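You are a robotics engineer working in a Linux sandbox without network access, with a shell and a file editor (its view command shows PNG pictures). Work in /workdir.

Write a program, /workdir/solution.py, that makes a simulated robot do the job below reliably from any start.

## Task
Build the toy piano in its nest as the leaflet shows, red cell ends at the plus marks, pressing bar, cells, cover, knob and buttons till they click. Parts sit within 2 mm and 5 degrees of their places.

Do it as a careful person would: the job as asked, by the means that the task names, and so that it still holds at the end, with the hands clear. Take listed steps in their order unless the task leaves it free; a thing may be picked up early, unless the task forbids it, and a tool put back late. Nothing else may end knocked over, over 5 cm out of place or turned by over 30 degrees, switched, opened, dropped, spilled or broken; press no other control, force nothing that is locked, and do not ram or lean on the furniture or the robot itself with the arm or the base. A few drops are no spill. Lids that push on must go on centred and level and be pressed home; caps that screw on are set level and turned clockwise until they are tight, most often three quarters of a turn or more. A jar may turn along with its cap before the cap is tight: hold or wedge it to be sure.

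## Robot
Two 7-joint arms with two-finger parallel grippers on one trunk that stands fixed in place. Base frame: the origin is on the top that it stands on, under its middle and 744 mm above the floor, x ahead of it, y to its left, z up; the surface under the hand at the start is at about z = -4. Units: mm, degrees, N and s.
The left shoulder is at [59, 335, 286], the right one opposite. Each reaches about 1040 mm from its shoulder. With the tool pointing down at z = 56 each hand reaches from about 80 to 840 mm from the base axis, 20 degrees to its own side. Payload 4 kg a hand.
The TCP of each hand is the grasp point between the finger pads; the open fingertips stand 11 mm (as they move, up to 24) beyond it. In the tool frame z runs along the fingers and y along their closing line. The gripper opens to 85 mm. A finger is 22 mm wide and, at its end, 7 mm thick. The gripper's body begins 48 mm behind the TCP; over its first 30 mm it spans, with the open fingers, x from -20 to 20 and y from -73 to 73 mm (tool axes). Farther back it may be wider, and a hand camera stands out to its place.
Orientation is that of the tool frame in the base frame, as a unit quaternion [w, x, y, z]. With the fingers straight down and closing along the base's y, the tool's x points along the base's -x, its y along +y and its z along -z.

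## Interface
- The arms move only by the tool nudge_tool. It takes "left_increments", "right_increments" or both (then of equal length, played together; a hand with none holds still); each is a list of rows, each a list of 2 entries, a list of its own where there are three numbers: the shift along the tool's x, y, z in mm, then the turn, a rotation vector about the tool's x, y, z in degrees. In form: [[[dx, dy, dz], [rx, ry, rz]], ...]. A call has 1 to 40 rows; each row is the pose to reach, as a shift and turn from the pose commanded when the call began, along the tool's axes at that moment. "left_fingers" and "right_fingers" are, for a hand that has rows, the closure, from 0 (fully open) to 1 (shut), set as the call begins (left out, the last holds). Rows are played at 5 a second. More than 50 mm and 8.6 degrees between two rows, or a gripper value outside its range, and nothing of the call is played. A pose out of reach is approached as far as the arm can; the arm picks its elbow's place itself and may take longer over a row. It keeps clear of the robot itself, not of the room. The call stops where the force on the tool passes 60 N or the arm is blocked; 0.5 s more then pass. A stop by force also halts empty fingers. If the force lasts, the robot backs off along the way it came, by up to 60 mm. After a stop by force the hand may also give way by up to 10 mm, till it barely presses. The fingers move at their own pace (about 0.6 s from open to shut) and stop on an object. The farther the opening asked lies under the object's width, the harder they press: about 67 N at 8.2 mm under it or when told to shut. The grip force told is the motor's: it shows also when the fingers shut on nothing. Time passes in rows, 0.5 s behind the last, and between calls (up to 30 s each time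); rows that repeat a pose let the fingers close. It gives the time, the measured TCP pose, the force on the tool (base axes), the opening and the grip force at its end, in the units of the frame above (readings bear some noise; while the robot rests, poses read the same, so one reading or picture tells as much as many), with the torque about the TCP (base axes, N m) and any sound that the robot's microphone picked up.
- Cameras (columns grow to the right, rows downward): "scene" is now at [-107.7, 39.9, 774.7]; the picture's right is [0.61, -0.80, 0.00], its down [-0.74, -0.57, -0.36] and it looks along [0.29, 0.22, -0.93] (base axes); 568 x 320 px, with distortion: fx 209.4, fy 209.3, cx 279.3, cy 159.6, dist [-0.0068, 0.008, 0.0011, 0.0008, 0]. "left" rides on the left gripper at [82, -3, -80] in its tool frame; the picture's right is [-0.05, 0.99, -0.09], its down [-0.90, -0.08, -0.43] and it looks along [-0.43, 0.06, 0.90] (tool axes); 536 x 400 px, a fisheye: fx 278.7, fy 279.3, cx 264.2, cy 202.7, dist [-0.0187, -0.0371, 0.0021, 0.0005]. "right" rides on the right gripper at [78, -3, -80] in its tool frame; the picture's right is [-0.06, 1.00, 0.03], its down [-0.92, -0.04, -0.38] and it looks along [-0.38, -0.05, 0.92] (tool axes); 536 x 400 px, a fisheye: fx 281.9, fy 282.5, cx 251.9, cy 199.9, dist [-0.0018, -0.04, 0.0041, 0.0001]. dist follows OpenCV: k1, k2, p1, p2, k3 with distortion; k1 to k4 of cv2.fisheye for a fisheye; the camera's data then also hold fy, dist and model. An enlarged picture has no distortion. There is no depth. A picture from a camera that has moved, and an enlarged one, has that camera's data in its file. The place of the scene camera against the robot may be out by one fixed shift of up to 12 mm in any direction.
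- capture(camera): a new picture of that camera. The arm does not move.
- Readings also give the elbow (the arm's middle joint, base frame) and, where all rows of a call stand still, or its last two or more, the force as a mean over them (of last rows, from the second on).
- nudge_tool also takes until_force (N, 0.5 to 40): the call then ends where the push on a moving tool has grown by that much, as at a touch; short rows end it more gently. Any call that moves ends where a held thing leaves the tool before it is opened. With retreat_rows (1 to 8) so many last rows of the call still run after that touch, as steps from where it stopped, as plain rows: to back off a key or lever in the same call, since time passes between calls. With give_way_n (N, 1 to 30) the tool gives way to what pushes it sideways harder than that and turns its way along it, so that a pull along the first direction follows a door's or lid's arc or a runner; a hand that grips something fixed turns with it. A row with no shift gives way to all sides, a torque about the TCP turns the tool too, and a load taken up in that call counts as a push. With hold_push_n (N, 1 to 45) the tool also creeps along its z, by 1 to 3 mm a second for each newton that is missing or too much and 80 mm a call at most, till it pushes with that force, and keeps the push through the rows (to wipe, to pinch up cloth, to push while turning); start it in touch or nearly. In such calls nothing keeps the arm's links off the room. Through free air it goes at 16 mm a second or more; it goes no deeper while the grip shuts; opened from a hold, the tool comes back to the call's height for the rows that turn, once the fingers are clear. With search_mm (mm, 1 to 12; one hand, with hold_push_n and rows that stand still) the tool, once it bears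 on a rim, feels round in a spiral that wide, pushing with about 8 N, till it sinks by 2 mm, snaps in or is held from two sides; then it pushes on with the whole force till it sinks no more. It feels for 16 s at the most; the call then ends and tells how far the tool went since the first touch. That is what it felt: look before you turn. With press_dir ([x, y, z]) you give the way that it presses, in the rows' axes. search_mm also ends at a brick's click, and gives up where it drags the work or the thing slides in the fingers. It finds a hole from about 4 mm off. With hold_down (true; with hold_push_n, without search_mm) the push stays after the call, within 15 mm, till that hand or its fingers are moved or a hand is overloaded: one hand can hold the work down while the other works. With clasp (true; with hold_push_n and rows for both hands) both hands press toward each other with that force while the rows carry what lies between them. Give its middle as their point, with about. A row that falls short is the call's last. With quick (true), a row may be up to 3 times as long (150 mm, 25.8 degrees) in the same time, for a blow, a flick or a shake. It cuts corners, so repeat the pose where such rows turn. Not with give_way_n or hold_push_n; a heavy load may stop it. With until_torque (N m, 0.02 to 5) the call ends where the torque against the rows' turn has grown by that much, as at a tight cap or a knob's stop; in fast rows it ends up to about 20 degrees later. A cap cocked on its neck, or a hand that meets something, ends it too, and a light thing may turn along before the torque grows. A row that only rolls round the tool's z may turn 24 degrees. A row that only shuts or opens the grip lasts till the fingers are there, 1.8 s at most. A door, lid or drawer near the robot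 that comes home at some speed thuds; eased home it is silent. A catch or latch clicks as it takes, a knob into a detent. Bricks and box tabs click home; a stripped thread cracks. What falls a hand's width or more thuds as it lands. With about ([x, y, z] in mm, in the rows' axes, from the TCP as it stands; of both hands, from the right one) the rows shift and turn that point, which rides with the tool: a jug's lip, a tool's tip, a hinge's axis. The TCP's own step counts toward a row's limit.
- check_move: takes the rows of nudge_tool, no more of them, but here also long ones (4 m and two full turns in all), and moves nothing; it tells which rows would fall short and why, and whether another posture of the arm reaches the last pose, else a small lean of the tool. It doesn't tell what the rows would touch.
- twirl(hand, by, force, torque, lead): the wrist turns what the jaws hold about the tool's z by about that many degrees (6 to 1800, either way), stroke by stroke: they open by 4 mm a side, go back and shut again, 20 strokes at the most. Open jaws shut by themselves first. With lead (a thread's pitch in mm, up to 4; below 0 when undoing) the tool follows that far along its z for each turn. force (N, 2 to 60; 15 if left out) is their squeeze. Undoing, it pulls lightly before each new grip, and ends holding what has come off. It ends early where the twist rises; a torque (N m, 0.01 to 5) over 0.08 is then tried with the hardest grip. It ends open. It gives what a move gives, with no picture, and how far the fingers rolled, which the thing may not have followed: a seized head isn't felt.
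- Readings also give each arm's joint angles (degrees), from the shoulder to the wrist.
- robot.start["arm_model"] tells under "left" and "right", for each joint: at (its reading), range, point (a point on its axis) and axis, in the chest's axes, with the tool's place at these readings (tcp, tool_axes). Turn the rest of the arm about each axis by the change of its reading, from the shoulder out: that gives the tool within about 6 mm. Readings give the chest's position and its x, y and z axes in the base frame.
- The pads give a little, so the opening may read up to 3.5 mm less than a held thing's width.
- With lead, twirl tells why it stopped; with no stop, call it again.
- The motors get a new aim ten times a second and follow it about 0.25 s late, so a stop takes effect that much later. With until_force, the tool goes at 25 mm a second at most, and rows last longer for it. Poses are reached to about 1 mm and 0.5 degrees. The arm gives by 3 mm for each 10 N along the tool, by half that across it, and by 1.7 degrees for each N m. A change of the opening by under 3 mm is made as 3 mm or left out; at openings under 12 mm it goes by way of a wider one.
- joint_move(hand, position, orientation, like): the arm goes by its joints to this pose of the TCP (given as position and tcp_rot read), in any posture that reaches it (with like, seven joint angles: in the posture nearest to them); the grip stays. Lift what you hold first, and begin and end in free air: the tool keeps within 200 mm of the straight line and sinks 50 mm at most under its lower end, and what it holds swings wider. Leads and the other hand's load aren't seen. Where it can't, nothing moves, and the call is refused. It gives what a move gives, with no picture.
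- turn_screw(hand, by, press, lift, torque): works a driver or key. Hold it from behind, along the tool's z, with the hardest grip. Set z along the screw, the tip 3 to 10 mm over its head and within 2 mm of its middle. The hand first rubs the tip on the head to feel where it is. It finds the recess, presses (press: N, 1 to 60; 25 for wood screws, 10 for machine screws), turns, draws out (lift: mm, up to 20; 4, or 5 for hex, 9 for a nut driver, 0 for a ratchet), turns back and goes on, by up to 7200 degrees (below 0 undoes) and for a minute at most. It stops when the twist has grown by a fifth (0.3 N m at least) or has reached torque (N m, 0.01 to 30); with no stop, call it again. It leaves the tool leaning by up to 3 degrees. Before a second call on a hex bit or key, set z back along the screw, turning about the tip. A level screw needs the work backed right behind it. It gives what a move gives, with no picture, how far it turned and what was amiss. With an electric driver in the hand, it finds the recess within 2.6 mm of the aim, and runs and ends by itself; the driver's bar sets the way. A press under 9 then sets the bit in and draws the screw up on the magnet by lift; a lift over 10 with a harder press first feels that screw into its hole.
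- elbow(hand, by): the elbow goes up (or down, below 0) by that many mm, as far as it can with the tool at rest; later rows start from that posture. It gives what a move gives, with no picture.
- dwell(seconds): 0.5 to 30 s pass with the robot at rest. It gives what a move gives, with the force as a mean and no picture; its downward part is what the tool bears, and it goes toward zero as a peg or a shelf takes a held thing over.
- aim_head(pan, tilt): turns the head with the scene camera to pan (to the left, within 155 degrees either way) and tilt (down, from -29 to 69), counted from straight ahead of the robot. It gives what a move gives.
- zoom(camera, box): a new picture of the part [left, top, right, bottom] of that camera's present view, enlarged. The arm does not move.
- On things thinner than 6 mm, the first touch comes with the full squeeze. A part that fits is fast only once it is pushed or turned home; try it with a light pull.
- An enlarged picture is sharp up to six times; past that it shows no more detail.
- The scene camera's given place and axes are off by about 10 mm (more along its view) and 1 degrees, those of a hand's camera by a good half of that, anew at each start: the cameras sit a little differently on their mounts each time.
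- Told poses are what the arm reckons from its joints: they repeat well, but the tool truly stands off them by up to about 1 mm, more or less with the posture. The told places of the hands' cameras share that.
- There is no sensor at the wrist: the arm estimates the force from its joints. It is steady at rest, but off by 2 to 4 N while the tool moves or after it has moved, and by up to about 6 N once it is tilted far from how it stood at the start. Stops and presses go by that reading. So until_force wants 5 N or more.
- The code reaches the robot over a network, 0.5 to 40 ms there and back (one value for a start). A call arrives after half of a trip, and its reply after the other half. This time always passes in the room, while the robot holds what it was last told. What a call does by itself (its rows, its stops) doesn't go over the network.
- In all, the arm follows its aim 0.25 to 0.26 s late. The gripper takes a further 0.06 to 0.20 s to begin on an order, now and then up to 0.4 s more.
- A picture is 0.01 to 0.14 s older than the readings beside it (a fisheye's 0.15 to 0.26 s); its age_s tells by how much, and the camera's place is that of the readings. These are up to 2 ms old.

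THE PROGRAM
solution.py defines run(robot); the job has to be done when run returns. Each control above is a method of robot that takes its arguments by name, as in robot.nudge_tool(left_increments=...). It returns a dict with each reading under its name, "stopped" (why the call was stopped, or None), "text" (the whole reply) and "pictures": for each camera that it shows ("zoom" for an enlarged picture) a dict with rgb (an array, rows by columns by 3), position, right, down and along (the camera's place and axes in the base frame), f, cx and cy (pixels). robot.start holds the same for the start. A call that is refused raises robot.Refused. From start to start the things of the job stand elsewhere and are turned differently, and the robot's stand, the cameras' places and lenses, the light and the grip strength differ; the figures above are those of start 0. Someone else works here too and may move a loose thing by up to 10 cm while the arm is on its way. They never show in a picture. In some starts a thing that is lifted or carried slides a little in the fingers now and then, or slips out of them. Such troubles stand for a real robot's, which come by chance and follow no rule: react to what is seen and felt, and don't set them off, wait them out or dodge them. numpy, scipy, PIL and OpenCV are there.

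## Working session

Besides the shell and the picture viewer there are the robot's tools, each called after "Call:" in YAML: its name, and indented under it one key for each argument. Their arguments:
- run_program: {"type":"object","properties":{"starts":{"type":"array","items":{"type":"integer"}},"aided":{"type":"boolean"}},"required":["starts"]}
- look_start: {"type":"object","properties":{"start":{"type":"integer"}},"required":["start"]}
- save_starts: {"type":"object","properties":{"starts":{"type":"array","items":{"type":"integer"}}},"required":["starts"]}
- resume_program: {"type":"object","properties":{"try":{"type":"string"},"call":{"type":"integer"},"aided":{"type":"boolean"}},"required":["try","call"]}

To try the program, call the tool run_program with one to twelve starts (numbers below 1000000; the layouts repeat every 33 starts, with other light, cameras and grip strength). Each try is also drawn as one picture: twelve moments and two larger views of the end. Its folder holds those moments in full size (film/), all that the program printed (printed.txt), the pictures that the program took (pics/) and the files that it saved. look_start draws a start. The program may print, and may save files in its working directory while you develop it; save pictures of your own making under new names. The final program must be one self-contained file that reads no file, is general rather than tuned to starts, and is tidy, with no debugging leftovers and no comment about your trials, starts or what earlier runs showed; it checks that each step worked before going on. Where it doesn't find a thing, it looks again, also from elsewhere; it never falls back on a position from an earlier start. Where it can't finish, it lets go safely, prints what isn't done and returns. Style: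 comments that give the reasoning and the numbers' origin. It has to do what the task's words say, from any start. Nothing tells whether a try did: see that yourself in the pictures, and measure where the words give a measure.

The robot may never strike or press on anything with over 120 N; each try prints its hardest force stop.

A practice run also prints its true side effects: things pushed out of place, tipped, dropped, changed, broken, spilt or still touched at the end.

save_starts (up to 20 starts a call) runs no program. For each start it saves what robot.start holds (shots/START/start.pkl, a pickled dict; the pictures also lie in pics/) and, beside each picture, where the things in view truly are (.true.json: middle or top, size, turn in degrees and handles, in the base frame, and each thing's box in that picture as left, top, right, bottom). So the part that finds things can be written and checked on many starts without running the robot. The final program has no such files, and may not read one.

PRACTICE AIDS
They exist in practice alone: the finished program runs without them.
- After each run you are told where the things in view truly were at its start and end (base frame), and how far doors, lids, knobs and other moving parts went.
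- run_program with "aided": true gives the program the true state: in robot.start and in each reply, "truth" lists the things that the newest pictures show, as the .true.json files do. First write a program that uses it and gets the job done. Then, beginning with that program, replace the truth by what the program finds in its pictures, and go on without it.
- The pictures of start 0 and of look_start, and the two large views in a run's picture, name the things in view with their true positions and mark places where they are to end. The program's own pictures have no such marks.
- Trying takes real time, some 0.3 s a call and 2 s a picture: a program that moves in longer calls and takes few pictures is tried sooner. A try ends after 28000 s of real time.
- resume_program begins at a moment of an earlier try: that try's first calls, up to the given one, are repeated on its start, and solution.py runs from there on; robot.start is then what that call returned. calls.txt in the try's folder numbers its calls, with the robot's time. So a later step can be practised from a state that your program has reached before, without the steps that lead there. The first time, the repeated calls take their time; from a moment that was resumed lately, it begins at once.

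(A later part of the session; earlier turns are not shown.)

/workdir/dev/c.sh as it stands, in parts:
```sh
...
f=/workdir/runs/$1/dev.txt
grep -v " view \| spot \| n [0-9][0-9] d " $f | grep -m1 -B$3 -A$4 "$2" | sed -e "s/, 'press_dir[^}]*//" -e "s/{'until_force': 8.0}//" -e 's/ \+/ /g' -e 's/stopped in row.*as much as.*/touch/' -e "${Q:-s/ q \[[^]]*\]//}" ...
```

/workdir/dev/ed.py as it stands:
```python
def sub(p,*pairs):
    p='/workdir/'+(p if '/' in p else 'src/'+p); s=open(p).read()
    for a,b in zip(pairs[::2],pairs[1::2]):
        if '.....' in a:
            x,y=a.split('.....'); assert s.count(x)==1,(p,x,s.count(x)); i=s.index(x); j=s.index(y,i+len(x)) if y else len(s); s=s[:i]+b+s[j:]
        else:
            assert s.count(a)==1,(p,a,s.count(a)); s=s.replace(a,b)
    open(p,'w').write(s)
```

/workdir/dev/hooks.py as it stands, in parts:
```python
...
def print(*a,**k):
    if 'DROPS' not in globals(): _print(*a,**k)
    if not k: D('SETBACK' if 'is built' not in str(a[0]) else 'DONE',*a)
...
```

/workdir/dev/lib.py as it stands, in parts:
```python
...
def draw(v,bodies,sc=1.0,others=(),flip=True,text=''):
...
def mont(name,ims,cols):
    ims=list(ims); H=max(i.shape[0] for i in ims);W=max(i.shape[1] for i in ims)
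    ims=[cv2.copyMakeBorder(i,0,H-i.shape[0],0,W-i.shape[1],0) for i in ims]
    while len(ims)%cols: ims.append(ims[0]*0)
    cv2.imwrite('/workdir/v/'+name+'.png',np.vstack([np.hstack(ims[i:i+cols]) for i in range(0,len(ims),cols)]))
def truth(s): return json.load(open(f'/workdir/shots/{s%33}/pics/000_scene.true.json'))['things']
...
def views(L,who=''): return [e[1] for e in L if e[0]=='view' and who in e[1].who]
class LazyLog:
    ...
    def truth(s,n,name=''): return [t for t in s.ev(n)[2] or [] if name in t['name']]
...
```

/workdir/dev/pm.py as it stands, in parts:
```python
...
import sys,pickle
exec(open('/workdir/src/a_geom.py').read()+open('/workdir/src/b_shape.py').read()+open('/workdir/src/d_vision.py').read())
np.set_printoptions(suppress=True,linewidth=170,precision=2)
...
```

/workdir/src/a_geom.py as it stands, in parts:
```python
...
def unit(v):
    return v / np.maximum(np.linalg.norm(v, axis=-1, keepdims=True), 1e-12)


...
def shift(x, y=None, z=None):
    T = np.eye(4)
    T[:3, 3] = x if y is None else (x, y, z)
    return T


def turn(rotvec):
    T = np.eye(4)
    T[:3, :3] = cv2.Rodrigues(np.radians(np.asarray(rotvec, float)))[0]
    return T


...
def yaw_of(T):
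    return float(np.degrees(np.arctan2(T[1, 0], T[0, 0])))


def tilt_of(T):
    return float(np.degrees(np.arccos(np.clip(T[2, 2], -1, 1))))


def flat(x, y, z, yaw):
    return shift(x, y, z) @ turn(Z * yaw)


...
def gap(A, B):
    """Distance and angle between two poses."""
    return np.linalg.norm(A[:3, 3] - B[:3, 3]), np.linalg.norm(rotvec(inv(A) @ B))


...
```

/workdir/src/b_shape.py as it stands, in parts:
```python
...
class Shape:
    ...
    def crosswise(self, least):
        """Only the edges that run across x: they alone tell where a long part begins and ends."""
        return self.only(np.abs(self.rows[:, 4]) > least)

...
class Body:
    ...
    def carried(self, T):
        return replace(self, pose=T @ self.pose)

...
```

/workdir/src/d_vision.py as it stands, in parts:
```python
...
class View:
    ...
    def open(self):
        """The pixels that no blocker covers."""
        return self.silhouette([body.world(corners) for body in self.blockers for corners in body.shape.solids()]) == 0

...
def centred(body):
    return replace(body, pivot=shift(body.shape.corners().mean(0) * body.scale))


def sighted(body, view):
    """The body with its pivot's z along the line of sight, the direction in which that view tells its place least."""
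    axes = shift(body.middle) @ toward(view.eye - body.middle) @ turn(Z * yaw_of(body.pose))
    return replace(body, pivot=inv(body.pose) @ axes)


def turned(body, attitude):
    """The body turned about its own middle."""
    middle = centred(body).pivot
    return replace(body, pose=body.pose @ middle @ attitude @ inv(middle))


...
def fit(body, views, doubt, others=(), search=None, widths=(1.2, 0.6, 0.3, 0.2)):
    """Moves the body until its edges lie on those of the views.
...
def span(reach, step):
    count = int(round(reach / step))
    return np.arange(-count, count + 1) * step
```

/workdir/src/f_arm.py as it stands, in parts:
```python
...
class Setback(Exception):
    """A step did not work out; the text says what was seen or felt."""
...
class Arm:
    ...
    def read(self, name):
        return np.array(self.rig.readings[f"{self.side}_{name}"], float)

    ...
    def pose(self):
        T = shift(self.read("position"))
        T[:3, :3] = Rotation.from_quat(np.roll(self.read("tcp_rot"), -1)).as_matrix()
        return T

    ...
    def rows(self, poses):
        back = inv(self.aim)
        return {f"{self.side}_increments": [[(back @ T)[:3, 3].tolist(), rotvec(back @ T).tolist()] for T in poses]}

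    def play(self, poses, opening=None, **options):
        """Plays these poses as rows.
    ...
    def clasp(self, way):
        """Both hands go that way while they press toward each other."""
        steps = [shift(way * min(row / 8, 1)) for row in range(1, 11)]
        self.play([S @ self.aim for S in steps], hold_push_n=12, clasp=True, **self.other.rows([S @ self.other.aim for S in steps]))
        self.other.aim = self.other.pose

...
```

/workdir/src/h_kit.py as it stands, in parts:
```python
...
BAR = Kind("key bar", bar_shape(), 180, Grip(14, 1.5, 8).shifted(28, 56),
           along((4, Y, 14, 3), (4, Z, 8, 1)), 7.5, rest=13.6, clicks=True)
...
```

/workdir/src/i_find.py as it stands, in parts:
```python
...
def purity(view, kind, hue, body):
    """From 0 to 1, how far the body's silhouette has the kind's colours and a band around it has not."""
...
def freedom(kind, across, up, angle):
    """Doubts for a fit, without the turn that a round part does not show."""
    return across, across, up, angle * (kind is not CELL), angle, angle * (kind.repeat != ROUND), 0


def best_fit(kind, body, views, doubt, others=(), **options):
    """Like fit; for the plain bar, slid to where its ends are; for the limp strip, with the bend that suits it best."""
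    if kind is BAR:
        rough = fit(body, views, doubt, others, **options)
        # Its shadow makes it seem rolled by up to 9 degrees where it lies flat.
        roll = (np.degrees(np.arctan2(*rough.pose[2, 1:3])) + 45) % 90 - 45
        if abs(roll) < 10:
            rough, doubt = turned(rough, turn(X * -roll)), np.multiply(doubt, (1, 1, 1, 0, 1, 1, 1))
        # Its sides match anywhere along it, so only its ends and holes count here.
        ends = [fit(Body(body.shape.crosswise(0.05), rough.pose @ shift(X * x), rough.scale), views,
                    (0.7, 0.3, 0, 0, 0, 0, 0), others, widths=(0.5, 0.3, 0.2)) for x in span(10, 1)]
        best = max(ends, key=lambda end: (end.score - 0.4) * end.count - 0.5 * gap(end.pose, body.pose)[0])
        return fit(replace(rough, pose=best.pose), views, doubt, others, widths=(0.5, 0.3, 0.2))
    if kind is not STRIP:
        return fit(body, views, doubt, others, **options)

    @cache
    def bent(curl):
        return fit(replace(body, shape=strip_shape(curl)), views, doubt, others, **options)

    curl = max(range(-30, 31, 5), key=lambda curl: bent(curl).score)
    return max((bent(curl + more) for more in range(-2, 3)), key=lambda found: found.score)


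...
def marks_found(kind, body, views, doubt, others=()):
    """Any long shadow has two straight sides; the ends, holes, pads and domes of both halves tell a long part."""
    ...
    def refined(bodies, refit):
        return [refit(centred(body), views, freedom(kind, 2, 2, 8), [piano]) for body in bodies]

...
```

```bash
cd /workdir && grep -v "view\|fit#" runs/072_start300/dev.txt | sed "s/{'until_force': 8.0}//" | cut -c1-230 | head -50
```

```text
 924.0 PARTS ['contact board', 'dome strip', 'red key', 'orange key', 'yellow key', 'green key', 'teal key', 'blue key', 'purple key', 'pink key', 'key bar', 'speaker', 'cell 1', 'cell 2', 'cell 3', 'cover', 'purple knob', 'red bu
 924.0 TRY ck501 key bar astray
 928.2    c502 nudge l fly<travel<look_from 18  p [432.3, -65.5, 150.7] F [0.2, -1.8, -0.5] o 85.2 0.0 q [71, 36, 3, 110, 73, 42, -129]  
 931.6    c504 nudge l fly<travel<look_from 13  p [569.1, -61.0, 198.4] F [2.1, -2.2, 0.7] o 85.2 0.1 q [29, 53, -24, 45, 19, 84, -66]  
 933.8    c506 nudge l fly<travel<look_from 8  p [522.0, -79.6, 195.3] F [-1.8, -0.6, -0.5] o 85.2 0.0 q [40, 44, -18, 65, 28, 70, -81]  
 933.8 FALLEN #4 key bar [2, 1, 0] sc 0.72 n 1176 [559.9  -75.18   0.69] up [0. 0. 1.] cpu 6 [([560.0, -75.0, 1.0], 0)]
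 933.8   spot 2 key bar 0.34[437 -86] 0.30[425 -18] 0.29[561 -60] 0.30[ 451 -144] 0.25[ 575 -100] 0.25[ 441 -126] 0.21[427 -42] 0.22[649 -22]
 933.8 PLAN key bar [559.9  -75.18   0.69] tilt 0 SLIDE
 945.9    c508 nudge l fly<lift_out<advance 16  p [531.1, 4.7, 126.4] F [-0.6, -1.9, 0.3] o 0.0 36.7 q [16, 51, -43, 76, 43, 67, 21]  
 947.8    c509 elbow l lift_out<advance<install 0  p [531.2, 5.0, 126.3] F [-2.2, -0.6, -0.4] o 0.0 36.7 q [32, 44, -11, 77, 16, 59, 38]  {'left hand out of reach, approached as far as the arm can': 'row 1'}
 948.9    c510 nudge l move<fly<lift_out 3  p [532.2, 4.9, 126.4] F [-1.4, -1.3, 0.2] o 0.0 36.0 q [32, 44, -11, 77, 16, 58, 39]  
 952.4    c511 nudge l fly<lift_out<advance 15  p [530.1, 63.6, 72.0] F [-1.1, -0.8, 0.9] o 0.0 36.2 q [11, 50, -34, 83, 31, 56, 118]  
 954.7    c512 nudge l move<feel<lift_out 9  p [530.1, 63.5, 37.7] F [-0.8, -0.8, 1.2] o 0.0 35.5 q [12, 53, -32, 85, 33, 51, 116]  
 956.8    c513 nudge l move<feel<lift_out 8  p [529.6, 63.9, 23.0] F [-0.6, -1.0, -0.8] o 0.0 36.1 q [12, 54, -31, 85, 34, 50, 116]  
 961.7    c514 nudge r fly<lift_out<advance 14  p [506.3, -560.5, 174.9] F [0.2, -1.1, 1.3] o 0.0 36.4 q [-32, 28, -7, 96, 5, 47, -23]  
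 965.6    c515 nudge r fly<lift_out<advance 13  p [581.8, -215.1, 70.1] F [0.5, -0.5, -1.0] o 0.0 36.2 q [4, 39, -14, 103, 23, 25, -23]  
 967.9    c516 nudge r move<feel<lift_out 9  p [581.3, -216.5, 38.7] F [-0.8, -1.5, -2.1] o 0.0 36.6 q [5, 43, -11, 104, 24, 21, -25]  
 969.8    c517 nudge r move<feel<lift_out 7  p [581.0, -216.3, 24.3] F [-1.3, -2.3, 1.3] o 0.0 36.1 q [6, 44, -10, 105, 25, 18, -25]  
 972.3    c518 nudge l clasp<lift_out<advance 10 {'hold_push_n': 12.0, 'clasp': 1.0} p [532.5, 51.8, 23.2] F [-5.7, 11.5, 4.4] o 0.0 36.0 q [14, 56, -31, 82, 33, 52, 115]  
 974.8    c519 nudge l clasp<lift_out<advance 10 {'hold_push_n': 12.0, 'clasp': 1.0} p [533.5, 51.1, 39.1] F [-2.6, 9.5, -0.7] o 0.0 36.1 q [14, 54, -32, 82, 33, 54, 115]  
 977.3    c520 nudge l clasp<lift_out<advance 10 {'hold_push_n': 12.0, 'clasp': 1.0} p [488.6, 42.5, 39.2] F [-1.9, 11.2, 1.5] o 0.0 35.7 q [16, 51, -31, 89, 33, 50, 110]  
 979.8    c521 nudge l clasp<lift_out<advance 10 {'hold_push_n': 12.0, 'clasp': 1.0} p [488.7, 42.6, 37.1] F [-2.1, 11.4, 4.1] o 0.0 36.3 q [16, 51, -31, 90, 33, 50, 110]  
 981.1    c522 nudge l move<lift_out<advance 4  p [487.4, 46.4, 37.1] F [-1.2, 6.6, 2.3] o 0.0 36.1 q [15, 51, -31, 91, 33, 48, 110]  
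 982.6    c523 nudge r move<lift_out<advance 5  p [534.7, -213.6, 38.4] F [-2.1, -3.3, 1.4] o 0.0 36.0 q [10, 39, -7, 113, 24, 14, -28]  
 984.1    c524 nudge l move<lift_out<advance 5  p [488.1, 43.1, 67.0] F [-3.6, -0.5, -1.0] o 0.0 36.6 q [14, 48, -33, 90, 32, 52, 111]  
 985.8    c525 nudge r move<lift_out<advance 6  p [535.0, -212.8, 69.2] F [-1.0, -3.8, -0.5] o 0.0 36.0 q [8, 35, -10, 112, 23, 19, -26]  
 985.8 TRY ck525 key bar astray
 989.4    c526 nudge l fly<park<travel 15  p [488.6, 556.9, 207.3] F [0.2, -1.6, 0.2] o 0.0 36.0 q [-44, 31, -25, 86, 14, 65, 125]  
 992.9    c527 nudge l fly<park<travel 15  p [140.7, 781.7, 309.9] F [-0.4, -0.2, -0.5] o 0.0 35.8 q [-85, 21, -7, 80, 3, 79, 134]  
 998.6    c528 nudge r fly<travel<look_from 12  p [388.9, -85.7, 142.4] F [0.9, -1.5, 0.5] o 84.8 0.0 q [108, 37, 60, 140, -49, -9, -12]  
1001.5    c529 elbow r travel<look_from<examine 0  p [389.2, -85.6, 142.9] F [-0.5, -0.4, 0.8] o 84.8 0.1 q [69, 26, 5, 139, -80, -39, 20]  {'right hand out of reach, approached as far as the arm can': 'row 1'}
1002.5    c530 nudge r move<fly<travel 3  p [389.2, -85.5, 142.0] F [1.0, -1.7, 1.8] o 84.8 0.0 q [69, 26, 5, 139, -82, -38, 22]  
1006.6    c532 nudge r fly<travel<look_from 13  p [515.6, -85.8, 194.0] F [-1.0, -0.7, -0.1] o 84.8 0.0 q [10, 38, -32, 81, -159, -68, 136]  
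1008.1    c533 nudge r move<change_posture<fly 5  p [515.3, -85.9, 254.0] F [-0.5, -0.9, -0.1] o 84.8 0.0 q [8, 36, -37, 74, -159, -77, 136]  
1020.1    c534 joint r fly<travel<look_from 0  p [515.6, -85.8, 254.2] F [-0.8, -1.9, -0.2] o 84.8 0.0 q [28, 31, 0, 75, 0, 75, -28]  
1021.7    c535 nudge r move<change_posture<fly 5  p [515.7, -85.9, 194.8] F [-1.4, -0.6, 0.5] o 84.8 0.0 q [28, 33, 0, 82, 0, 65, -28]  
1023.9    c537 nudge r fly<travel<look_from 8  p [469.6, -86.2, 188.6] F [0.2, 0.5, 0.4] o 84.8 0.1 q [40, 22, 5, 105, 11, 41, -43]  
1023.9 FALLEN #8 key bar [5, 4, 3] sc 0.70 n 1176 [516.28 -77.84  14.88] up [-0. -0.  1.] cpu 5 [([517.0, -79.0, 15.0], 0)]
1023.9   spot 5 key bar 0.50[516 -71] 0.31[428 -63] 0.34[502 -15] 0.29[ 436 -117] 0.34[520 -83] 0.27[ 512 -223] 0.28[ 420 -243]
1023.9 PLAN key bar [516.28 -77.84  14.88] tilt 0 right Grip [28  0] 14 0 0 30 sp8 loc [  1. 191.   7.] yaw -179 sl -0 lean 0 
1035.3    c539 nudge r fly<travel<take 20  p [510.5, -49.9, 81.7] F [-1.8, -0.6, 0.9] o 22.0 0.0 q [17, 46, -26, 86, 24, 53, 52]  
1037.2    c540 nudge r move<feel<take 7  p [510.4, -49.4, 58.7] F [-1.1, -0.9, 2.1] o 22.0 0.0 q [17, 48, -25, 87, 24, 50, 52]  
1039.2    c542 nudge r move<feel<take 5  p [510.2, -50.3, 47.7] F [-1.0, -1.5, 0.5] o 22.0 0.1 q [18, 50, -25, 87, 24, 49, 51]  
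1040.9    c543 nudge r move<feel<take 6  p [510.5, -50.1, 36.9] F [-0.3, -1.8, 1.4] o 22.0 0.0 q [18, 51, -24, 87, 25, 48, 51]  
1042.2    c544 nudge r grip<close_on<take 3  p [510.5, -50.1, 37.0] F [-0.2, -1.9, 1.8] o 14.4 31.1 q [18, 51, -24, 87, 25, 48, 51]  
1046.2    c545 nudge r fly<travel<insert 17  p [426.5, -90.1, 87.8] F [-0.6, 0.0, -0.3] o 14.4 31.4 q [30, 34, -4, 105, 4, 41, -17]  
1050.2    c546 nudge r fly<travel<insert 17  p [329.6, -142.0, 87.6] F [-1.4, 0.0, 2.3] o 14.4 30.7 q [52, 25, 23, 127, -19, 31, -94]  
1051.3    c547 nudge r move<insert<advance 3  p [329.6, -141.9, 87.5] F [-1.3, -0.2, 1.9] o 14.4 30.4 q [53, 25, 24, 126, -18, 32, -95]  
1053.6    c551 nudge r move<feel<insert 6  p [330.6, -139.8, 71.8] F [-1.3, 0.0, 0.8] o 14.4 31.4 q [52, 28, 22, 127, -20, 29, -93]  
1055.3    c555 nudge r move<insert<advance 3  p [330.4, -141.5, 72.7] F [-1.5, -0.4, 0.1] o 14.4 31.1 q [53, 28, 23, 127, -20, 29, -94]  
```

```bash
cd /workdir && cat > /tmp/e.py <<'EOF'
exec(open('/workdir/dev/ed.py').read())
sub('l_job.py',
'''        try:
            left.clasp(0 * Z).....    # Setting down ''',
'''        clasp = partial(left.together, hold_push_n=12, clasp=True)
        try:
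            clasp(0 * Z)
            if abs(gap(left.pose, right.pose)[0] - (244 * body.scale + 20)) > 13:
                raise Setback("the hands do not get hold of its ends")
            for way in (up + Z * 5, forward, Z * -4):
                clasp(way)
                part.body = part.body.carried(shift(way))
        finally:
            part.astray, part.bumps, part.failures = True, [], []
            left.together(0 * Z, apart=12)
            left.together(Z * 30)

''')
sub('f_arm.py',
'''    def clasp(self, way):.....    def press_till_click''',
'''    def together(self, way, apart=0, **options):
        """Both hands go that way, and each so far away from the other."""
        out = unit((self.pose - self.other.pose)[:3, 3]) * apart
        own, others = ([shift(step * min(row / 8, 1)) @ arm.aim for row in range(1, 11)]
                       for arm, step in ((self, way + out), (self.other, way - out)))
        self.play(own, **self.other.rows(others), **options)
        self.aim, self.other.aim = self.pose, self.other.pose

''')
EOF
python /tmp/e.py && ./build.sh && sed -n '/^def fallen/,$p' src/i_find.py; sed -n '/^def pinned_down/,/^def racked_bar/p' src/i_find.py; cat dev/lib.py; cat dev/reg.sh
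```

```text
2917 solution.py
def fallen(views, part, guess, piano):
    """The part, lying anyhow within some 40 mm of the guess, from views from several sides."""
    kind = part.kind
    level = guess.pose[2, 3] - kind.rest
    roughs = [(rough, view) for view in views
              for rough in outlines(view, kind, part.hue, level, guess.scale, guess.middle, 30) if apart(rough, guess) < 70]
    roughs.sort(key=lambda pair: -pair[0].score * (0.1 + purity(pair[1], kind, part.hue, pair[0])))
    # One dark gap can take all of the first places, so the best match that runs another way (by 8 degrees) counts as well.
    roughs = [(rough, view) for i, (rough, view) in enumerate(roughs)
              if i < 4 or all(abs(rough.pose[:3, 0] @ other.pose[:3, 0]) < 0.99 for other, _ in roughs[:i])]
    swing = min(1000 / kind.size, 15)
    spread = np.array([4 + 10 * kind.long, 4, 10, 10, 15 if kind is KEY else swing, swing / 2])

    def sought(body, view, heading, share):
        """The least sure direction is the line of sight."""
        axes = shift(body.middle) @ toward(view.eye - body.middle) @ turn(Z * heading)
        return shaken(replace(body, pivot=inv(body.pose) @ axes), views, spread * share)

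    def refined(bodies, refit):
        return [refit(centred(body), views, freedom(kind, 2, 2, 8), [piano]) for body in bodies]

    def on_top(body):
        """A dark gap between two things matches best where the part would be sunk in the table."""
        lowest = body.world(np.vstack(body.shape.solids()))[:, 2].min() - (piano.pose[2, 3] - FLOOR_HEIGHT)
        return np.interp(lowest, (-12, -4), (0.4, 1))

    def merit(body):
        """A wrong face may match as well as the right one, but with fewer edges."""
        colour = np.mean([purity(view, kind, part.hue, body) for view in views])
        return (body.score * on_top(body) - 0.45) * np.sqrt(body.count) * min(colour + 0.05, 0.4)

    found = [sought(turned(replace(rough, shape=shape), attitude), view, yaw_of(rough.pose), 1)
             for (rough, view), (shape, attitude) in itertools.product(roughs[:7] + [(guess, views[0])], postures(kind))]
    found.sort(key=lambda body: -body.score)
    found = sorted(refined([guess] + found[:35], fit), key=merit, reverse=True)[:6]
    # A pose that suits one view may still be off along that view's line of sight.
    found += refined([sought(body, view, yaw_of(body.pose), 0.5) for body in found[:3] for view in views], fit)
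    found = refined(sorted(found, key=merit, reverse=True)[:8], partial(best_fit, kind))
    body, marks = max(((body, marks_found(kind, body, views, (1.5, 1.5, 3, 5, 3, 1, 0), [piano])) for body in found),
                      key=lambda pair: merit(pair[0]) * pair[1])
    if kind is CELL:
        body.pose = body.pose @ turn(X * -np.degrees(np.arctan2(body.pose[2, 1], body.pose[2, 2])))
    if kind is BAR and body.pose[:3, 2] @ guess.pose[:3, 2] < -0.5:
        body = turned(body, DOWN)
    colour = max(purity(view, kind, part.hue, body) for view in views)
    # A pose that is mostly hidden has few edges to miss.
    shown = body.count / sum(len(visible_edges(body, view).index) + 1 for view in views)
    score = body.score * marks * on_top(body) * min(colour / 0.3, 1) * min(shown / 0.5, 1)
    return replace(body, score=score, hue=hue_of(views[0], body, part))


def pinned_down(kind, body, view):
    """The body fitted to one view, from a place good to 3 mm across the line of sight.

    Its height stays, and its scale takes up the error in that.
    """
    swing = 0 if kind.repeat == ROUND else min(np.degrees(6 / kind.size), 9)
    lean = min(600 / kind.size, 10)
    doubt, widths = (5, 5, 0, lean * (kind is not CELL), lean, swing, 0.03), (1.2, 0.8, 0.5, 0.3, 0.2)
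    found = [fit(centred(body), [view], doubt, widths=widths,
                 search=(span(3, 1), span(3, 1), 0, 0, 0, np.unique(swing * span(1, 0.25)), 0))]
    if kind.long:
        slid = fit(replace(found[0], shape=body.shape.crosswise(0.85)), [view], (30, 0, 0, 0, 0, 0, 0.03), widths=(0.8, 0.5),
                   search=(span(35, 0.5), 0, 0, 0, 0, 0, span(0.03, 0.005)))
        found = [fit(centred(rough), [view], doubt, widths=widths[1:])
                 for rough in (replace(slid, shape=body.shape), between_ends(body, view))]
    found = [replace(body, score=body.score * marks_found(kind, body, [view], (0.5, 0.5, 0, 0, 0, 0, 0))) for body in found]
    return max(found, key=lambda body: body.score)


def between_ends(body, view):
    """The long body with each end sought by itself: the shadow beside it can mislead by its whole width."""
    edges, half = visible_edges(body, view), body.shape.rows[:, 0].max()
    x = edges.points[:, 0] / half
    slopes = np.stack([view.project(body.world(edges.points + axis))[0] - edges.uv for axis in (X, Y)], axis=-1)
    grid = np.dstack(np.meshgrid(span(36, 0.75), span(21, 0.75)))
    ends = []
    for chosen in (x < -0.85, x > 0.85):
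        end = replace(edges, uv=edges.uv[chosen], normal=edges.normal[chosen], mm_per_px=edges.mm_per_px[chosen])
        scores = closeness(end, slopes[chosen] @ grid.reshape(-1, 2).T, 0.8).sum(0).reshape(grid.shape[:2])
        ends.append([grid[row, column] for (column, row), _ in peaks_of(np.float32(scores), 25, 4)])
    pairs = np.array([(a, b) for a, b in itertools.product(*ends)])
    moves = pairs.mean(1).T + x[:, None, None] * (pairs[:, 1] - pairs[:, 0]).T / 2
    scores = (1 + 3 * (np.abs(x) > 0.85)) @ closeness(edges, slopes @ moves, 0.8) * (np.ptp(pairs[..., 0], axis=1) < 0.08 * half)
    a, b = (body.world((side * half + dx, dy, 0)) for side, (dx, dy) in zip((-1, 1), pairs[np.argmax(scores)]))
    return replace(body, pose=flat(*(a + b) / 2, np.degrees(np.arctan2(*(b - a)[1::-1]))), scale=np.linalg.norm(b - a) / 2 / half)


def marks_found(kind, body, views, doubt, others=()):
    """Any long shadow has two straight sides; the ends, holes, pads and domes of both halves tell a long part."""
    result = 1.0
    if kind.long:
        marks = body.shape.crosswise(0.05)
        for half in (marks.only(marks.rows[:, 0] < 0), marks.only(marks.rows[:, 0] > 0)):
            shown = max(np.mean(view.sees(body.world(half.rows[:, :3]))) for view in views)
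            found = fit(replace(body, shape=half), views, doubt, others, widths=(doubt[0], 0.4, 0.2))
            result *= shown * found.score + (1 - shown) * 0.55
    return result


def spot(view, part, table, scale, middle, reach, hints=()):
    """The things in the view that look like that part; true ones score 0.4 or more."""
    found, kind = [], part.kind
    for rough in outlines(view, kind, part.hue, table + 12 * part.astray, scale, middle, reach) + list(hints):
        if rough.score > 0.25 and view.sees(rough.middle[None])[0]:
            body = pinned_down(kind, rough, view)
            if part.astray and body.score < 0.55:
                # A part that has fallen may lie on any face, so its colour and rough outline have to do.
                body = replace(rough, score=0.45 + 0.2 * body.score)
            likeness = min(rough.score / 0.65, 1) * purity(view, kind, part.hue, body)
            score = body.score * likeness ** (0.5 if kind.long or part.astray else 1)
            if score > 0.2:
                found.append(replace(body, score=score, scale=scale, hue=hue_of(view, body, part)))
    return found


def racked_bar(rough, views, table):
import os,glob,pickle,sys,time,json
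exec(''.join(open(f).read() for f in sorted(glob.glob('/workdir/src/*.py'))))
np.set_printoptions(suppress=True,linewidth=170,precision=2)
def draw(v,bodies,sc=1.0,others=(),flip=True,text=''):
    im=cv2.resize(v.rgb[:,:,::-1],None,fx=sc,fy=sc,interpolation=cv2.INTER_CUBIC if sc>=1 else cv2.INTER_AREA)
    for b in bodies:
        e=visible_edges(b,v,others)
        if len(e.index)<1: continue
        find_edges(e,1); m,w=nearest_edges(e,np.zeros(len(e.uv)),.2)
        for u,k in zip(e.uv,w): cv2.circle(im,tuple(int(round(((x+.5)*sc-.5)*8)) for x in u),5,(0,255,0) if k>.15 else (0,0,255),-1,cv2.LINE_AA,3)
    if flip: im=im[::-1,::-1].copy()
    cv2.putText(im,text,(3,14),0,0.5,(0,255,255),1); return im
def mont(name,ims,cols):
    ims=list(ims); H=max(i.shape[0] for i in ims);W=max(i.shape[1] for i in ims)
    ims=[cv2.copyMakeBorder(i,0,H-i.shape[0],0,W-i.shape[1],0) for i in ims]
    while len(ims)%cols: ims.append(ims[0]*0)
    cv2.imwrite('/workdir/v/'+name+'.png',np.vstack([np.hstack(ims[i:i+cols]) for i in range(0,len(ims),cols)]))
def truth(s): return json.load(open(f'/workdir/shots/{s%33}/pics/000_scene.true.json'))['things']
SC=np.load('/workdir/dev/scales.npy')
def rundir(s): return sorted(glob.glob(f'/workdir/runs/*_start{s}'))[-1] if isinstance(s,int) else '/workdir/runs/'+s
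def loadlog(s):
    memo={}
    def un(o):
        if isinstance(o,dict):
            if '__c' not in o: return {k:un(v) for k,v in o.items()}
            if id(o) not in memo:
                d={k:un(v) for k,v in o.items() if k!='__c'}
                if o['__c']=='View':
                    x=View(dict(rgb=cv2.imdecode(np.frombuffer(d.pop('rgb'),np.uint8),1),f=d['f'],cx=d['centre'][0],cy=d['centre'][1]),d['pose'],d['blockers'])
                else: x=object.__new__(globals()[o['__c']])
                x.__dict__.update(d); memo[id(o)]=x
            return memo[id(o)]
        if isinstance(o,(list,tuple)): return [un(v) for v in o]
        return o
    raw=pickle.load(open(rundir(s)+'/log.pkl','rb')); return un(raw)
def views(L,who=''): return [e[1] for e in L if e[0]=='view' and who in e[1].who]
class LazyLog:
    def __init__(s,r): s.raw=pickle.load(open(rundir(r)+'/log.pkl','rb')); s.memo={}
    def un(s,o):
        if isinstance(o,dict):
            if '__c' not in o: return {k:s.un(v) for k,v in o.items()}
            if id(o) not in s.memo:
                d={k:s.un(v) for k,v in o.items() if k!='__c'}
                if o['__c']=='View': x=View(dict(rgb=cv2.imdecode(np.frombuffer(d.pop('rgb'),np.uint8),1),f=d['f'],cx=d['centre'][0],cy=d['centre'][1]),d['pose'],d['blockers'])
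                else: x=object.__new__(globals()[o['__c']])
                x.__dict__.update(d); s.memo[id(o)]=x
            return s.memo[id(o)]
        if isinstance(o,(list,tuple)): return [s.un(v) for v in o]
        return o
    def __getitem__(s,i): return s.un(s.raw[i])
    def ev(s,n): return [e for e in s.raw if e[0]=='view' and e[1]['n']==n][0]
    def view(s,n): return s.un(s.ev(n)[1])
    def truth(s,n,name=''): return [t for t in s.ev(n)[2] or [] if name in t['name']]
    def ns(s,who): return [e[1]['n'] for e in s.raw if e[0]=='view' and who in e[1]['who']]
    @property
    def base(s): return s.un([e for e in s.raw if e[0]=='base'][0][1])
def loadck(r,n):
    u=pickle.Unpickler(open(rundir(r)+'/ck%d.pkl'%n,'rb')); u.persistent_load=lambda k: None if k=='robot' else globals()[k]
    job=u.load(); job.table.bare=np.uint8(job.table.bare); return job
#!/bin/sh
cd /workdir; python dev/t14.py "$1" 0 2 > /tmp/o0.txt 2>&1 & python dev/t14.py "$1" 1 2 > /tmp/o1.txt 2>&1; wait; cat /tmp/o0.txt /tmp/o1.txt | sort > $2
```

```bash
cd /workdir && cat dev/t14.py; cat > /tmp/t.py <<'EOF'
exec(open('/workdir/dev/lib.py').read())
L=LazyLog('070_start300'); true=L[145][2]; ims=[]
for i in (102,115,145):
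    _,a,r,_=L[i]; vs=a['views']
    b=best_fit(BAR,centred(true),vs,freedom(BAR,1,1,1),a['others'],widths=(.8,.5,.3,.2))
    print(i,'guess',a['guess'].middle,tilt_of(a['guess'].pose),'true',b.middle,b.score,b.count,marks_found(BAR,b,vs,(1.5,1.5,3,5,3,1,0)),[round(purity(v,BAR,None,b),2) for v in vs],'got',r.middle,r.score,fit(r,vs,(.1,0,0,0,0,0,0)).score,marks_found(BAR,r,vs,(1.5,1.5,3,5,3,1,0)),[round(purity(v,BAR,None,r),2) for v in vs],[v.who[:5] for v in vs])
    if i<140: ims+=[draw(v,[b],520/v.rgb.shape[0]) for v in vs]
mont('a',ims,3)
EOF
python /tmp/t.py
```

```text
# t14.py pattern k n [-v]: evaluates fallen() on dev/fs
exec(open('/workdir/dev/lib.py').read())
import re
KINDS={k.name:k for k in (BOARD,STRIP,KEY,BAR,SPEAKER,CELL,COVER,BUTTON,KNOB)}
def load(f):
    e,name,t=pickle.load(open(f,'rb')); L=object.__new__(LazyLog); L.memo={}; return L.un(e),name,t
def err(b,t):
    if t is None: return 99,99
    p=b.world(np.vstack(b.shape.solids())); dt=abs(tilt_of(b.pose)-t['tilt'])
    if 'bar' in t['name']: dt=min(dt,abs(180-tilt_of(b.pose)-t['tilt']))
    return min(np.linalg.norm((p.min(0)+p.max(0))/2-t['centre']),np.linalg.norm(b.middle-t['centre'])), 0 if 'cell' in t['name'] else dt
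if __name__=='__main__':
  for f in sorted(glob.glob('/workdir/dev/fs/*.pkl'))[int(sys.argv[2])::int(sys.argv[3])]:
    (_,a,old,_),name,t=load(f)
    if not re.search(sys.argv[1],name+' '+f): continue
    p=Part(name,KINDS[a['kind']],None,hue=a['hue'],astray=True); t0=time.time()
    new=fallen(a['views'],p,a['guess'],a['others'][0])
    print(os.path.basename(f)[:-4].replace('start',''),name.split()[-1],'old %.2f %.0f %.0f'%(old.score,*err(old,t)),'new %.2f %.0f %.0f'%(new.score,*err(new,t)),'%.0f'%(time.time()-t0),flush=True)
102 guess [554.81 -74.68  16.8 ] 0.4441007605103287 true [559.59 -74.31  -0.22] 0.6967901145681609 1176 0.8943101610049939 [0.6, 0.6, 0.97] got [560.17 -76.     5.62] 0.1957304878063392 0.7424823022320687 0.26297261216869267 [0.6, 0.6, 0.91] ['right', 'right', 'right']
115 guess [523.97 -33.48  26.87] 8.537736462515939e-07 true [559.83 -74.64   0.66] 0.656875944846711 1057 0.7508768751085032 [0.6, 0.6, 0.89] got [560.53 -75.33   3.06] 0.4625210650794498 0.598314123820456 0.6697729913190247 [0.62, 0.6, 0.93] ['right', 'right', 'right']
145 guess [560.89 -75.99   5.83] 34.620884327050476 true [560.08 -75.26   0.51] 0.8257887385573456 1176 0.9507431528328631 [0.6, 0.6, 0.9] got [559.96 -75.06   0.54] 0.786694511113714 0.8265783592235922 0.9532202905596636 [0.6, 0.6, 0.87] ['left ', 'left ', 'left ']
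```

View /workdir/v/a.png

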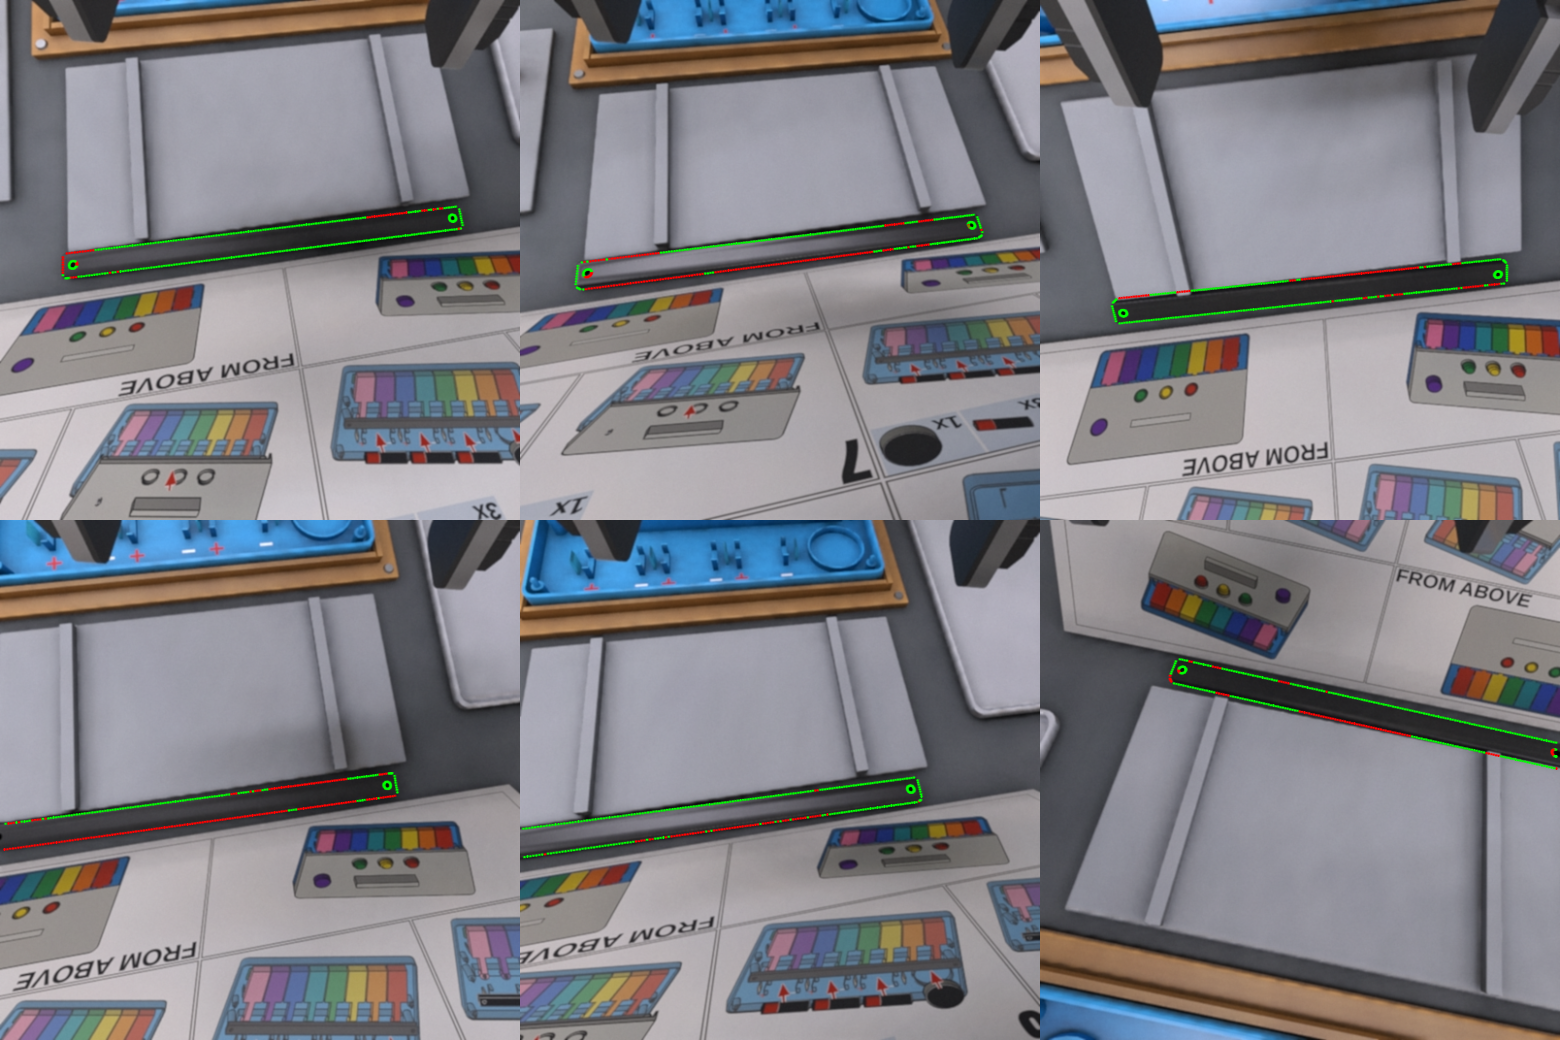

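```bash
cd /workdir && cat > /tmp/add.py <<'EOF'
exec(open('/workdir/dev/lib.py').read())
have={os.path.basename(f) for f in glob.glob('dev/fs/*.pkl')}
print(len(have),sorted(have)[-3:])
import subprocess,re
for line in subprocess.getoutput("grep -H 'FALLEN #[0-9]* key bar' runs/0[4-7]*/dev.txt").splitlines():
    r=line.split('/')[1]; i=int(re.search(r'#(\d+)',line).group(1))
    print(r,i,re.search(r'sc \S+',line).group(0),line[line.index('cpu')+5:][:60],any(h.startswith(r) for h in have),os.path.exists(f'runs/{r}/log.pkl'))
EOF
python /tmp/add.py | grep -v "^050\|^070" | cut -c1-120 | tail -70
```

```text
265 ['056_start266_269.pkl', '056_start266_415.pkl', '056_start266_566.pkl']
041_start229 433 sc 0.21  [] False True
041_start229 628 sc 0.75  [([587.0, 460.0, 3.0], 0)] False True
041_start229 816 sc 0.47  [([594.0, 548.0, 3.0], 0)] False True
044_start229 237 sc 0.83  [([603.0, 644.0, 3.0], 0)] False True
045_start228 240 sc 0.72  [([631.0, 463.0, 0.0], 0)] False True
046_start245 596 sc 0.71  [([514.0, 12.0, 15.0], 0)] False False
047_start242 701 sc 0.80 0 [([310.0, 319.0, 33.0], 11)] False False
047_start247 705 sc 0.77  [([335.0, -1.0, -1.0], 0)] False False
049_start253 1314 sc 0.28  [] True False
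049_start253 1528 sc 0.24  [] True False
049_start253 1742 sc 0.18  [] True False
049_start253 1953 sc 0.08  [] True False
049_start253 2163 sc 0.15  [] True False
049_start253 2375 sc 0.14  [] True False
049_start253 2590 sc 0.35  [] True False
049_start253 2804 sc 0.27  [] True False
049_start253 3018 sc 0.32  [] True False
049_start253 3232 sc 0.00  [] True False
049_start253 3443 sc 0.06  [] True False
051_start253 6 sc 0.72  [([569.0, -55.0, 2.0], 120)] False True
051_start253 10 sc 0.41  [] False True
051_start253 120 sc 0.56  [([327.0, -64.0, 32.0], 180)] False True
051_start253 150 sc 0.82  [([185.0, -2.0, -4.0], 0)] False True
066_start278 369 sc 0.23  [([549.0, 19.0, 10.0], 5)] False True
066_start278 394 sc 0.64  [([549.0, 19.0, 10.0], 5)] False True
066_start278 504 sc 0.77  [([324.0, 49.0, 41.0], 2)] False True
066_start278 537 sc 0.88  [([160.0, 1.0, 1.0], 180)] False True
066_start278 647 sc 0.60  [([322.0, 50.0, 37.0], 180)] False True
066_start278 680 sc 0.81  [([159.0, -1.0, 1.0], 0)] False True
066_start280 522 sc 0.90  [([336.0, 0.0, -1.0], 0)] False True
068_start300 454 sc 0.79  [([560.0, -75.0, 1.0], 0)] False False
068_start300 458 sc 0.42  [] False False
068_start300 488 sc 0.26  [] False False
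068_start300 493 sc 0.03  [] False False
068_start300 520 sc 0.35  [([561.0, -75.0, 1.0], 0)] False False
068_start300 547 sc 0.25  [] False False
068_start300 578 sc 0.22  [] False False
068_start302 652 sc 0.86  [([405.0, 342.0, 41.0], 2)] False False
071_start300 3 sc 0.73  [([560.0, -75.0, 1.0], 0)] False True
071_start300 14 sc 0.75  [([560.0, -75.0, 1.0], 0)] False True
072_start300 4 sc 0.72  [([560.0, -75.0, 1.0], 0)] False True
072_start300 8 sc 0.70  [([517.0, -79.0, 15.0], 0)] False True
```

```bash
cd /workdir && cat > /tmp/add.py <<'EOF'
exec(open('/workdir/dev/lib.py').read())
for r,ii in [('041_start229',(433,628,816)),('045_start228',(240,)),('051_start253',(6,10,120)),('066_start278',(369,394,504,647)),('070_start300',(102,115,145,165)),('072_start300',(4,8))]:
    L=LazyLog(r)
    for i in ii:
        e=L.raw[i]; t=L.truth(e[1]['views'][0]['n'],'key bar')
        pickle.dump((e,'key bar',t[0] if t else None),open(f'dev/fs/{r}_{i}.pkl','wb'))
EOF
python /tmp/add.py; dev/reg.sh 'key bar' /tmp/bar0.txt; cat > /tmp/e.py <<'EOF'
exec(open('/workdir/dev/ed.py').read())
sub('i_find.py',
'''    found = refined(sorted(found, key=merit, reverse=True)[:8], partial(best_fit, kind))
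''','''    found = sorted(found, key=merit, reverse=True)[:8]
    if kind is BAR:
        # In a groove, the shadows beside it match it better rolled than lying flat.
        found += [unrolled(body, views, 8) for body in found[:3]]
    found = refined(found, partial(best_fit, kind))
''',
'''def racked_bar(rough, views, table):''','''def unrolled(bar, views, rise):
    """The bar with its broad face up, sought up to so far above and below where it is thought to be."""
    return fit(sighted(turned(bar, turn(X * -roll_of(bar.pose))), views[0]), views, (0, 1, 2, 0, 1, 0.5, 0), widths=(0.8, 0.5, 0.3),
               search=(0, span(3, 0.5), span(rise, 0.5), 0, span(1.5, 0.25), span(1, 0.25), 0))


def racked_bar(rough, views, table):''',
'''        body = replace(rough, pose=flat(*origin, yaw_of(rough.pose)) @ turn(Y * pitch)).....        found.append(best_fit(BAR''',
'''        body = unrolled(replace(rough, pose=flat(*origin, yaw_of(rough.pose)) @ turn(Y * pitch)), views, 4)
''',
'(np.degrees(np.arctan2(*rough.pose[2, 1:3])) + 45)','(roll_of(rough.pose) + 45)',
'np.degrees(np.arctan2(body.pose[2, 1], body.pose[2, 2]))','roll_of(body.pose)')
sub('a_geom.py','def tilt_of(','''def roll_of(T):
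    return np.degrees(np.arctan2(T[2, 1], T[2, 2]))


def tilt_of(''')
EOF
python /tmp/e.py; grep -n "def turned" -A5 src/*.py; grep -n "def sighted" -A6 src/*.py; dev/reg.sh 'key bar' /tmp/bar1.txt; paste <(cut -d' ' -f1,8-10 /tmp/bar0.txt) <(cut -d' ' -f8-11 /tmp/bar1.txt)
```

```text
src/d_vision.py:203:def turned(body, attitude):
src/d_vision.py-204-    """The body turned about its own middle."""
src/d_vision.py-205-    middle = centred(body).pivot
src/d_vision.py-206-    return replace(body, pose=body.pose @ middle @ attitude @ inv(middle))
src/d_vision.py-207-
src/d_vision.py-208-
src/d_vision.py:197:def sighted(body, view):
src/d_vision.py-198-    """The body with its pivot's z along the line of sight, the direction in which that view tells its place least."""
src/d_vision.py-199-    axes = shift(body.middle) @ toward(view.eye - body.middle) @ turn(Z * yaw_of(body.pose))
src/d_vision.py-200-    return replace(body, pivot=inv(body.pose) @ axes)
src/d_vision.py-201-
src/d_vision.py-202-
src/d_vision.py-203-def turned(body, attitude):
016_8_335 0.82 1 0	0.82 1 0 7
017_30_268 0.85 1 1	0.85 1 1 8
017_30_276 0.54 99 99	0.54 99 99 6
017_30_298 0.57 0 0	0.57 0 0 8
017_30_303 0.75 99 99	0.75 99 99 7
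017_30_473 0.46 1 0	0.46 1 0 8
017_30_503 0.78 1 0	0.78 1 0 8
018_25_263 0.76 2 0	0.77 1 0 6
018_9_267 0.91 0 2	0.91 0 2 7
024_18_263 0.52 2 0	0.52 2 0 8
024_18_271 0.65 2 0	0.65 2 0 7
024_18_295 0.93 10 0	0.93 10 0 6
024_18_303 0.30 1 0	0.30 1 0 8
024_18_373 0.29 99 99	0.29 99 99 7
024_18_400 0.30 99 99	0.30 99 99 6
024_40_258 0.85 0 0	0.85 0 0 8
024_49_304 0.92 1 0	0.92 1 0 7
030_117_423 0.45 3 1	0.45 3 1 8
030_117_453 0.65 2 0	0.65 2 0 6
041_229_433 0.21 178 90	0.21 178 90 6
041_229_628 0.75 1 18	0.75 1 18 6
041_229_816 0.47 1 0	0.47 1 0 5
045_228_240 0.72 1 0	0.72 1 0 6
049_253_1314 0.28 99 99	0.28 99 99 7
049_253_1528 0.24 99 99	0.24 99 99 7
051_253_10 0.41 99 99	0.41 99 99 6
051_253_120 0.56 1 0	0.56 1 0 8
051_253_6 0.72 1 1	0.72 1 1 6
066_278_369 0.23 1 41	0.57 1 1 6
066_278_394 0.64 1 1	0.64 1 1 7
066_278_504 0.77 1 0	0.77 1 0 66
066_278_647 0.60 1 13	0.60 1 13 67
070_300_102 0.20 5 47	0.20 5 47 8
070_300_115 0.46 2 28	0.46 2 28 7
070_300_145 0.79 0 4	0.79 0 0 9
070_300_165 0.74 0 0	0.74 0 0 9
072_300_4 0.72 0 0	0.72 0 0 9
072_300_8 0.70 1 0	0.70 1 0 9
```

```bash
cd /workdir && sed -n '/^def fit(/,/^def centred/p' src/d_vision.py; cat > /tmp/t.py <<'EOF'
exec(open('/workdir/dev/lib.py').read())
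L=LazyLog('070_start300')
for i in (102,115):
    _,a,r,_=L[i]; vs=a['views']
    b=unrolled(r,vs,8); b=best_fit(BAR,centred(b),vs,freedom(BAR,2,2,8),a['others'])
    print(i,b.middle,roll_of(b.pose),b.score,marks_found(BAR,b,vs,(1.5,1.5,3,5,3,1,0)))
    t=time.time();b=unrolled(replace(r,shape=r.shape.crosswise(0.05)),vs,8); print(b.middle,b.score,time.time()-t); b=best_fit(BAR,centred(replace(b,shape=r.shape)),vs,freedom(BAR,2,2,8),a['others'])
    print(i,b.middle,roll_of(b.pose),b.score,marks_found(BAR,b,vs,(1.5,1.5,3,5,3,1,0)))
EOF
python /tmp/t.py
```

```text
def fit(body, views, doubt, others=(), search=None, widths=(1.2, 0.6, 0.3, 0.2)):
    """Moves the body until its edges lie on those of the views.

    doubt: how far its x, y, z, three turns and scale may be off (0: not at all).
    search: ranges of the same seven values to be tried out in full beforehand.
    """
    doubt = np.array(doubt, float)
    free = np.flatnonzero(doubt)
    x = np.zeros(7)

    def gather(reach):
        here = nudged(body, x)
        found = [visible_edges(here, view, others) for view in views]
        found = [find_edges(e, reach) for e in found if len(e.index) > 3]
        slopes = [np.column_stack([e.moved(nudged(body, x + 1e-3 * row)) for row in np.eye(7)]) * 1e3
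                  for e in found]
        return found, slopes

    if search is not None:
        tries = np.array(list(itertools.product(*[np.atleast_1d(r) for r in search])), np.float32)
        found, slopes = gather(1.0)
        if found:
            reach = max(np.percentile((np.abs(J) @ np.abs(tries).max(0)) * e.mm_per_px, 90)
                        for e, J in zip(found, slopes))
            x = tries[np.argmax(sum(votes(find_edges(e, reach + 1, 12), J, tries, widths[0] * 0.6)
                                    for e, J in zip(found, slopes)))].astype(float)
    for width in widths:
        found, slopes = gather(2.5 * width)
        if not found:
            return replace(body, score=0.0, count=0)
        J = np.vstack([J * e.mm_per_px[:, None] for e, J in zip(found, slopes)])[:, free]
        # An edge is placed to about a pixel, and neighbouring points err alike: hence 0.3 mm at best.
        noise = np.concatenate([np.hypot(0.3, 1.5 * e.mm_per_px) for e in found])
        begin = x.copy()
        for _ in range(5):
            pairs = [nearest_edges(e, S @ (x - begin), width) for e, S in zip(found, slopes)]
            miss, weight = (np.concatenate(a) for a in zip(*pairs))
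            weighted = J.T * (weight / noise ** 2)
            normal = weighted @ J + np.diag(doubt[free] ** -2)
            x[free] += np.linalg.solve(normal, weighted @ miss - x[free] / doubt[free] ** 2)
    return replace(nudged(body, x), score=float(np.mean(np.minimum(weight / 0.4, 1))), count=len(weight))


def votes(edges, slopes, tries, width):
    """For each small move to be tried, how well the edge points would then meet the picture's edges."""
    some = slice(None, None, max(1, len(edges.index) // 250))
    steps = np.arange(-72, 73)
    width = np.maximum(width / edges.mm_per_px[some], 1.0)[:, None, None]
    table = np.max(edges.strength[some, :, None]
                   * np.exp(-0.5 * ((edges.offsets[some, :, None] - steps) / width) ** 2), axis=1)
    total = np.zeros(len(tries))
    for row, slope in zip(table, slopes[some].astype(np.float32)):
        total += row[np.clip(np.rint(tries @ slope).astype(int) + 72, 0, 144)]
    return total


def closeness(edges, moves, width):
    """From 0 to 1, how near each edge point comes to an edge that runs its way, for moves by (point, u or v, try)."""
    u, v = np.clip(edges.uv[..., None] + moves + 0.5, 0, edges.view.size[:, None] - 1).astype(int).swapaxes(0, 1)
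    direction = np.rint(np.arctan2(edges.normal[:, 1:], edges.normal[:, :1]) * 8 / np.pi).astype(int) % 8
    return 1 / (1 + (edges.view.edge_distances[direction, v, u] * edges.mm_per_px[:, None] / width) ** 2)


def shaken(body, views, spread):
    """A random search that closes in on the best match. It is coarser than a fit, but reaches much farther.

    spread: the likely errors of the body's x, y, z and three turns.
    """
    chance = np.random.default_rng(0)
    sparse = replace(body, shape=body.shape.only(slice(None, None, 1 + len(body.shape.rows) // 200)))
    found = [visible_edges(sparse, view) for view in views]
    slopes = [np.stack([e.view.project(nudged(body, row).world(e.points))[0] - e.uv for row in np.eye(7)[:6]], axis=-1)
              for e in found]
    best = np.zeros((1, 6))
    for share, width in ((1, 3), (0.45, 2), (0.2, 1.2), (0.08, 0.8)):
        tries = chance.choice(best, 1200) + chance.normal(size=(1200, 6)) * spread * share
        total = sum(closeness(e, slope @ tries.T, width).sum(0) for e, slope in zip(found, slopes))
        best = tries[np.argsort(-total)[:15]]
    return replace(nudged(body, np.append(best[0], 0)), score=total.max() / (1 + sum(len(e.index) for e in found)))


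def span(reach, step):
    count = int(round(reach / step))
    return np.arange(-count, count + 1) * step


102 [559.66 -73.02   9.33] -0.0008149090267345711 0.6669471493872436 0.23604640504476673
[560.37 -75.95   1.35] 0.7214023768516952 0.09606695175170898
102 [560.15 -75.61   1.46] 0.00029365587481467673 0.6375023266831609 0.8815020119492406
115 [560.74 -76.17   5.47] 14.499264976330142 0.6919896496906829 0.3778371734125421
[560.21 -75.39   3.04] 0.8159097038786308 0.07546687126159668
115 [559.82 -74.63   0.65] -6.0808971158720555e-06 0.65543762956121 0.7505959457013189
```

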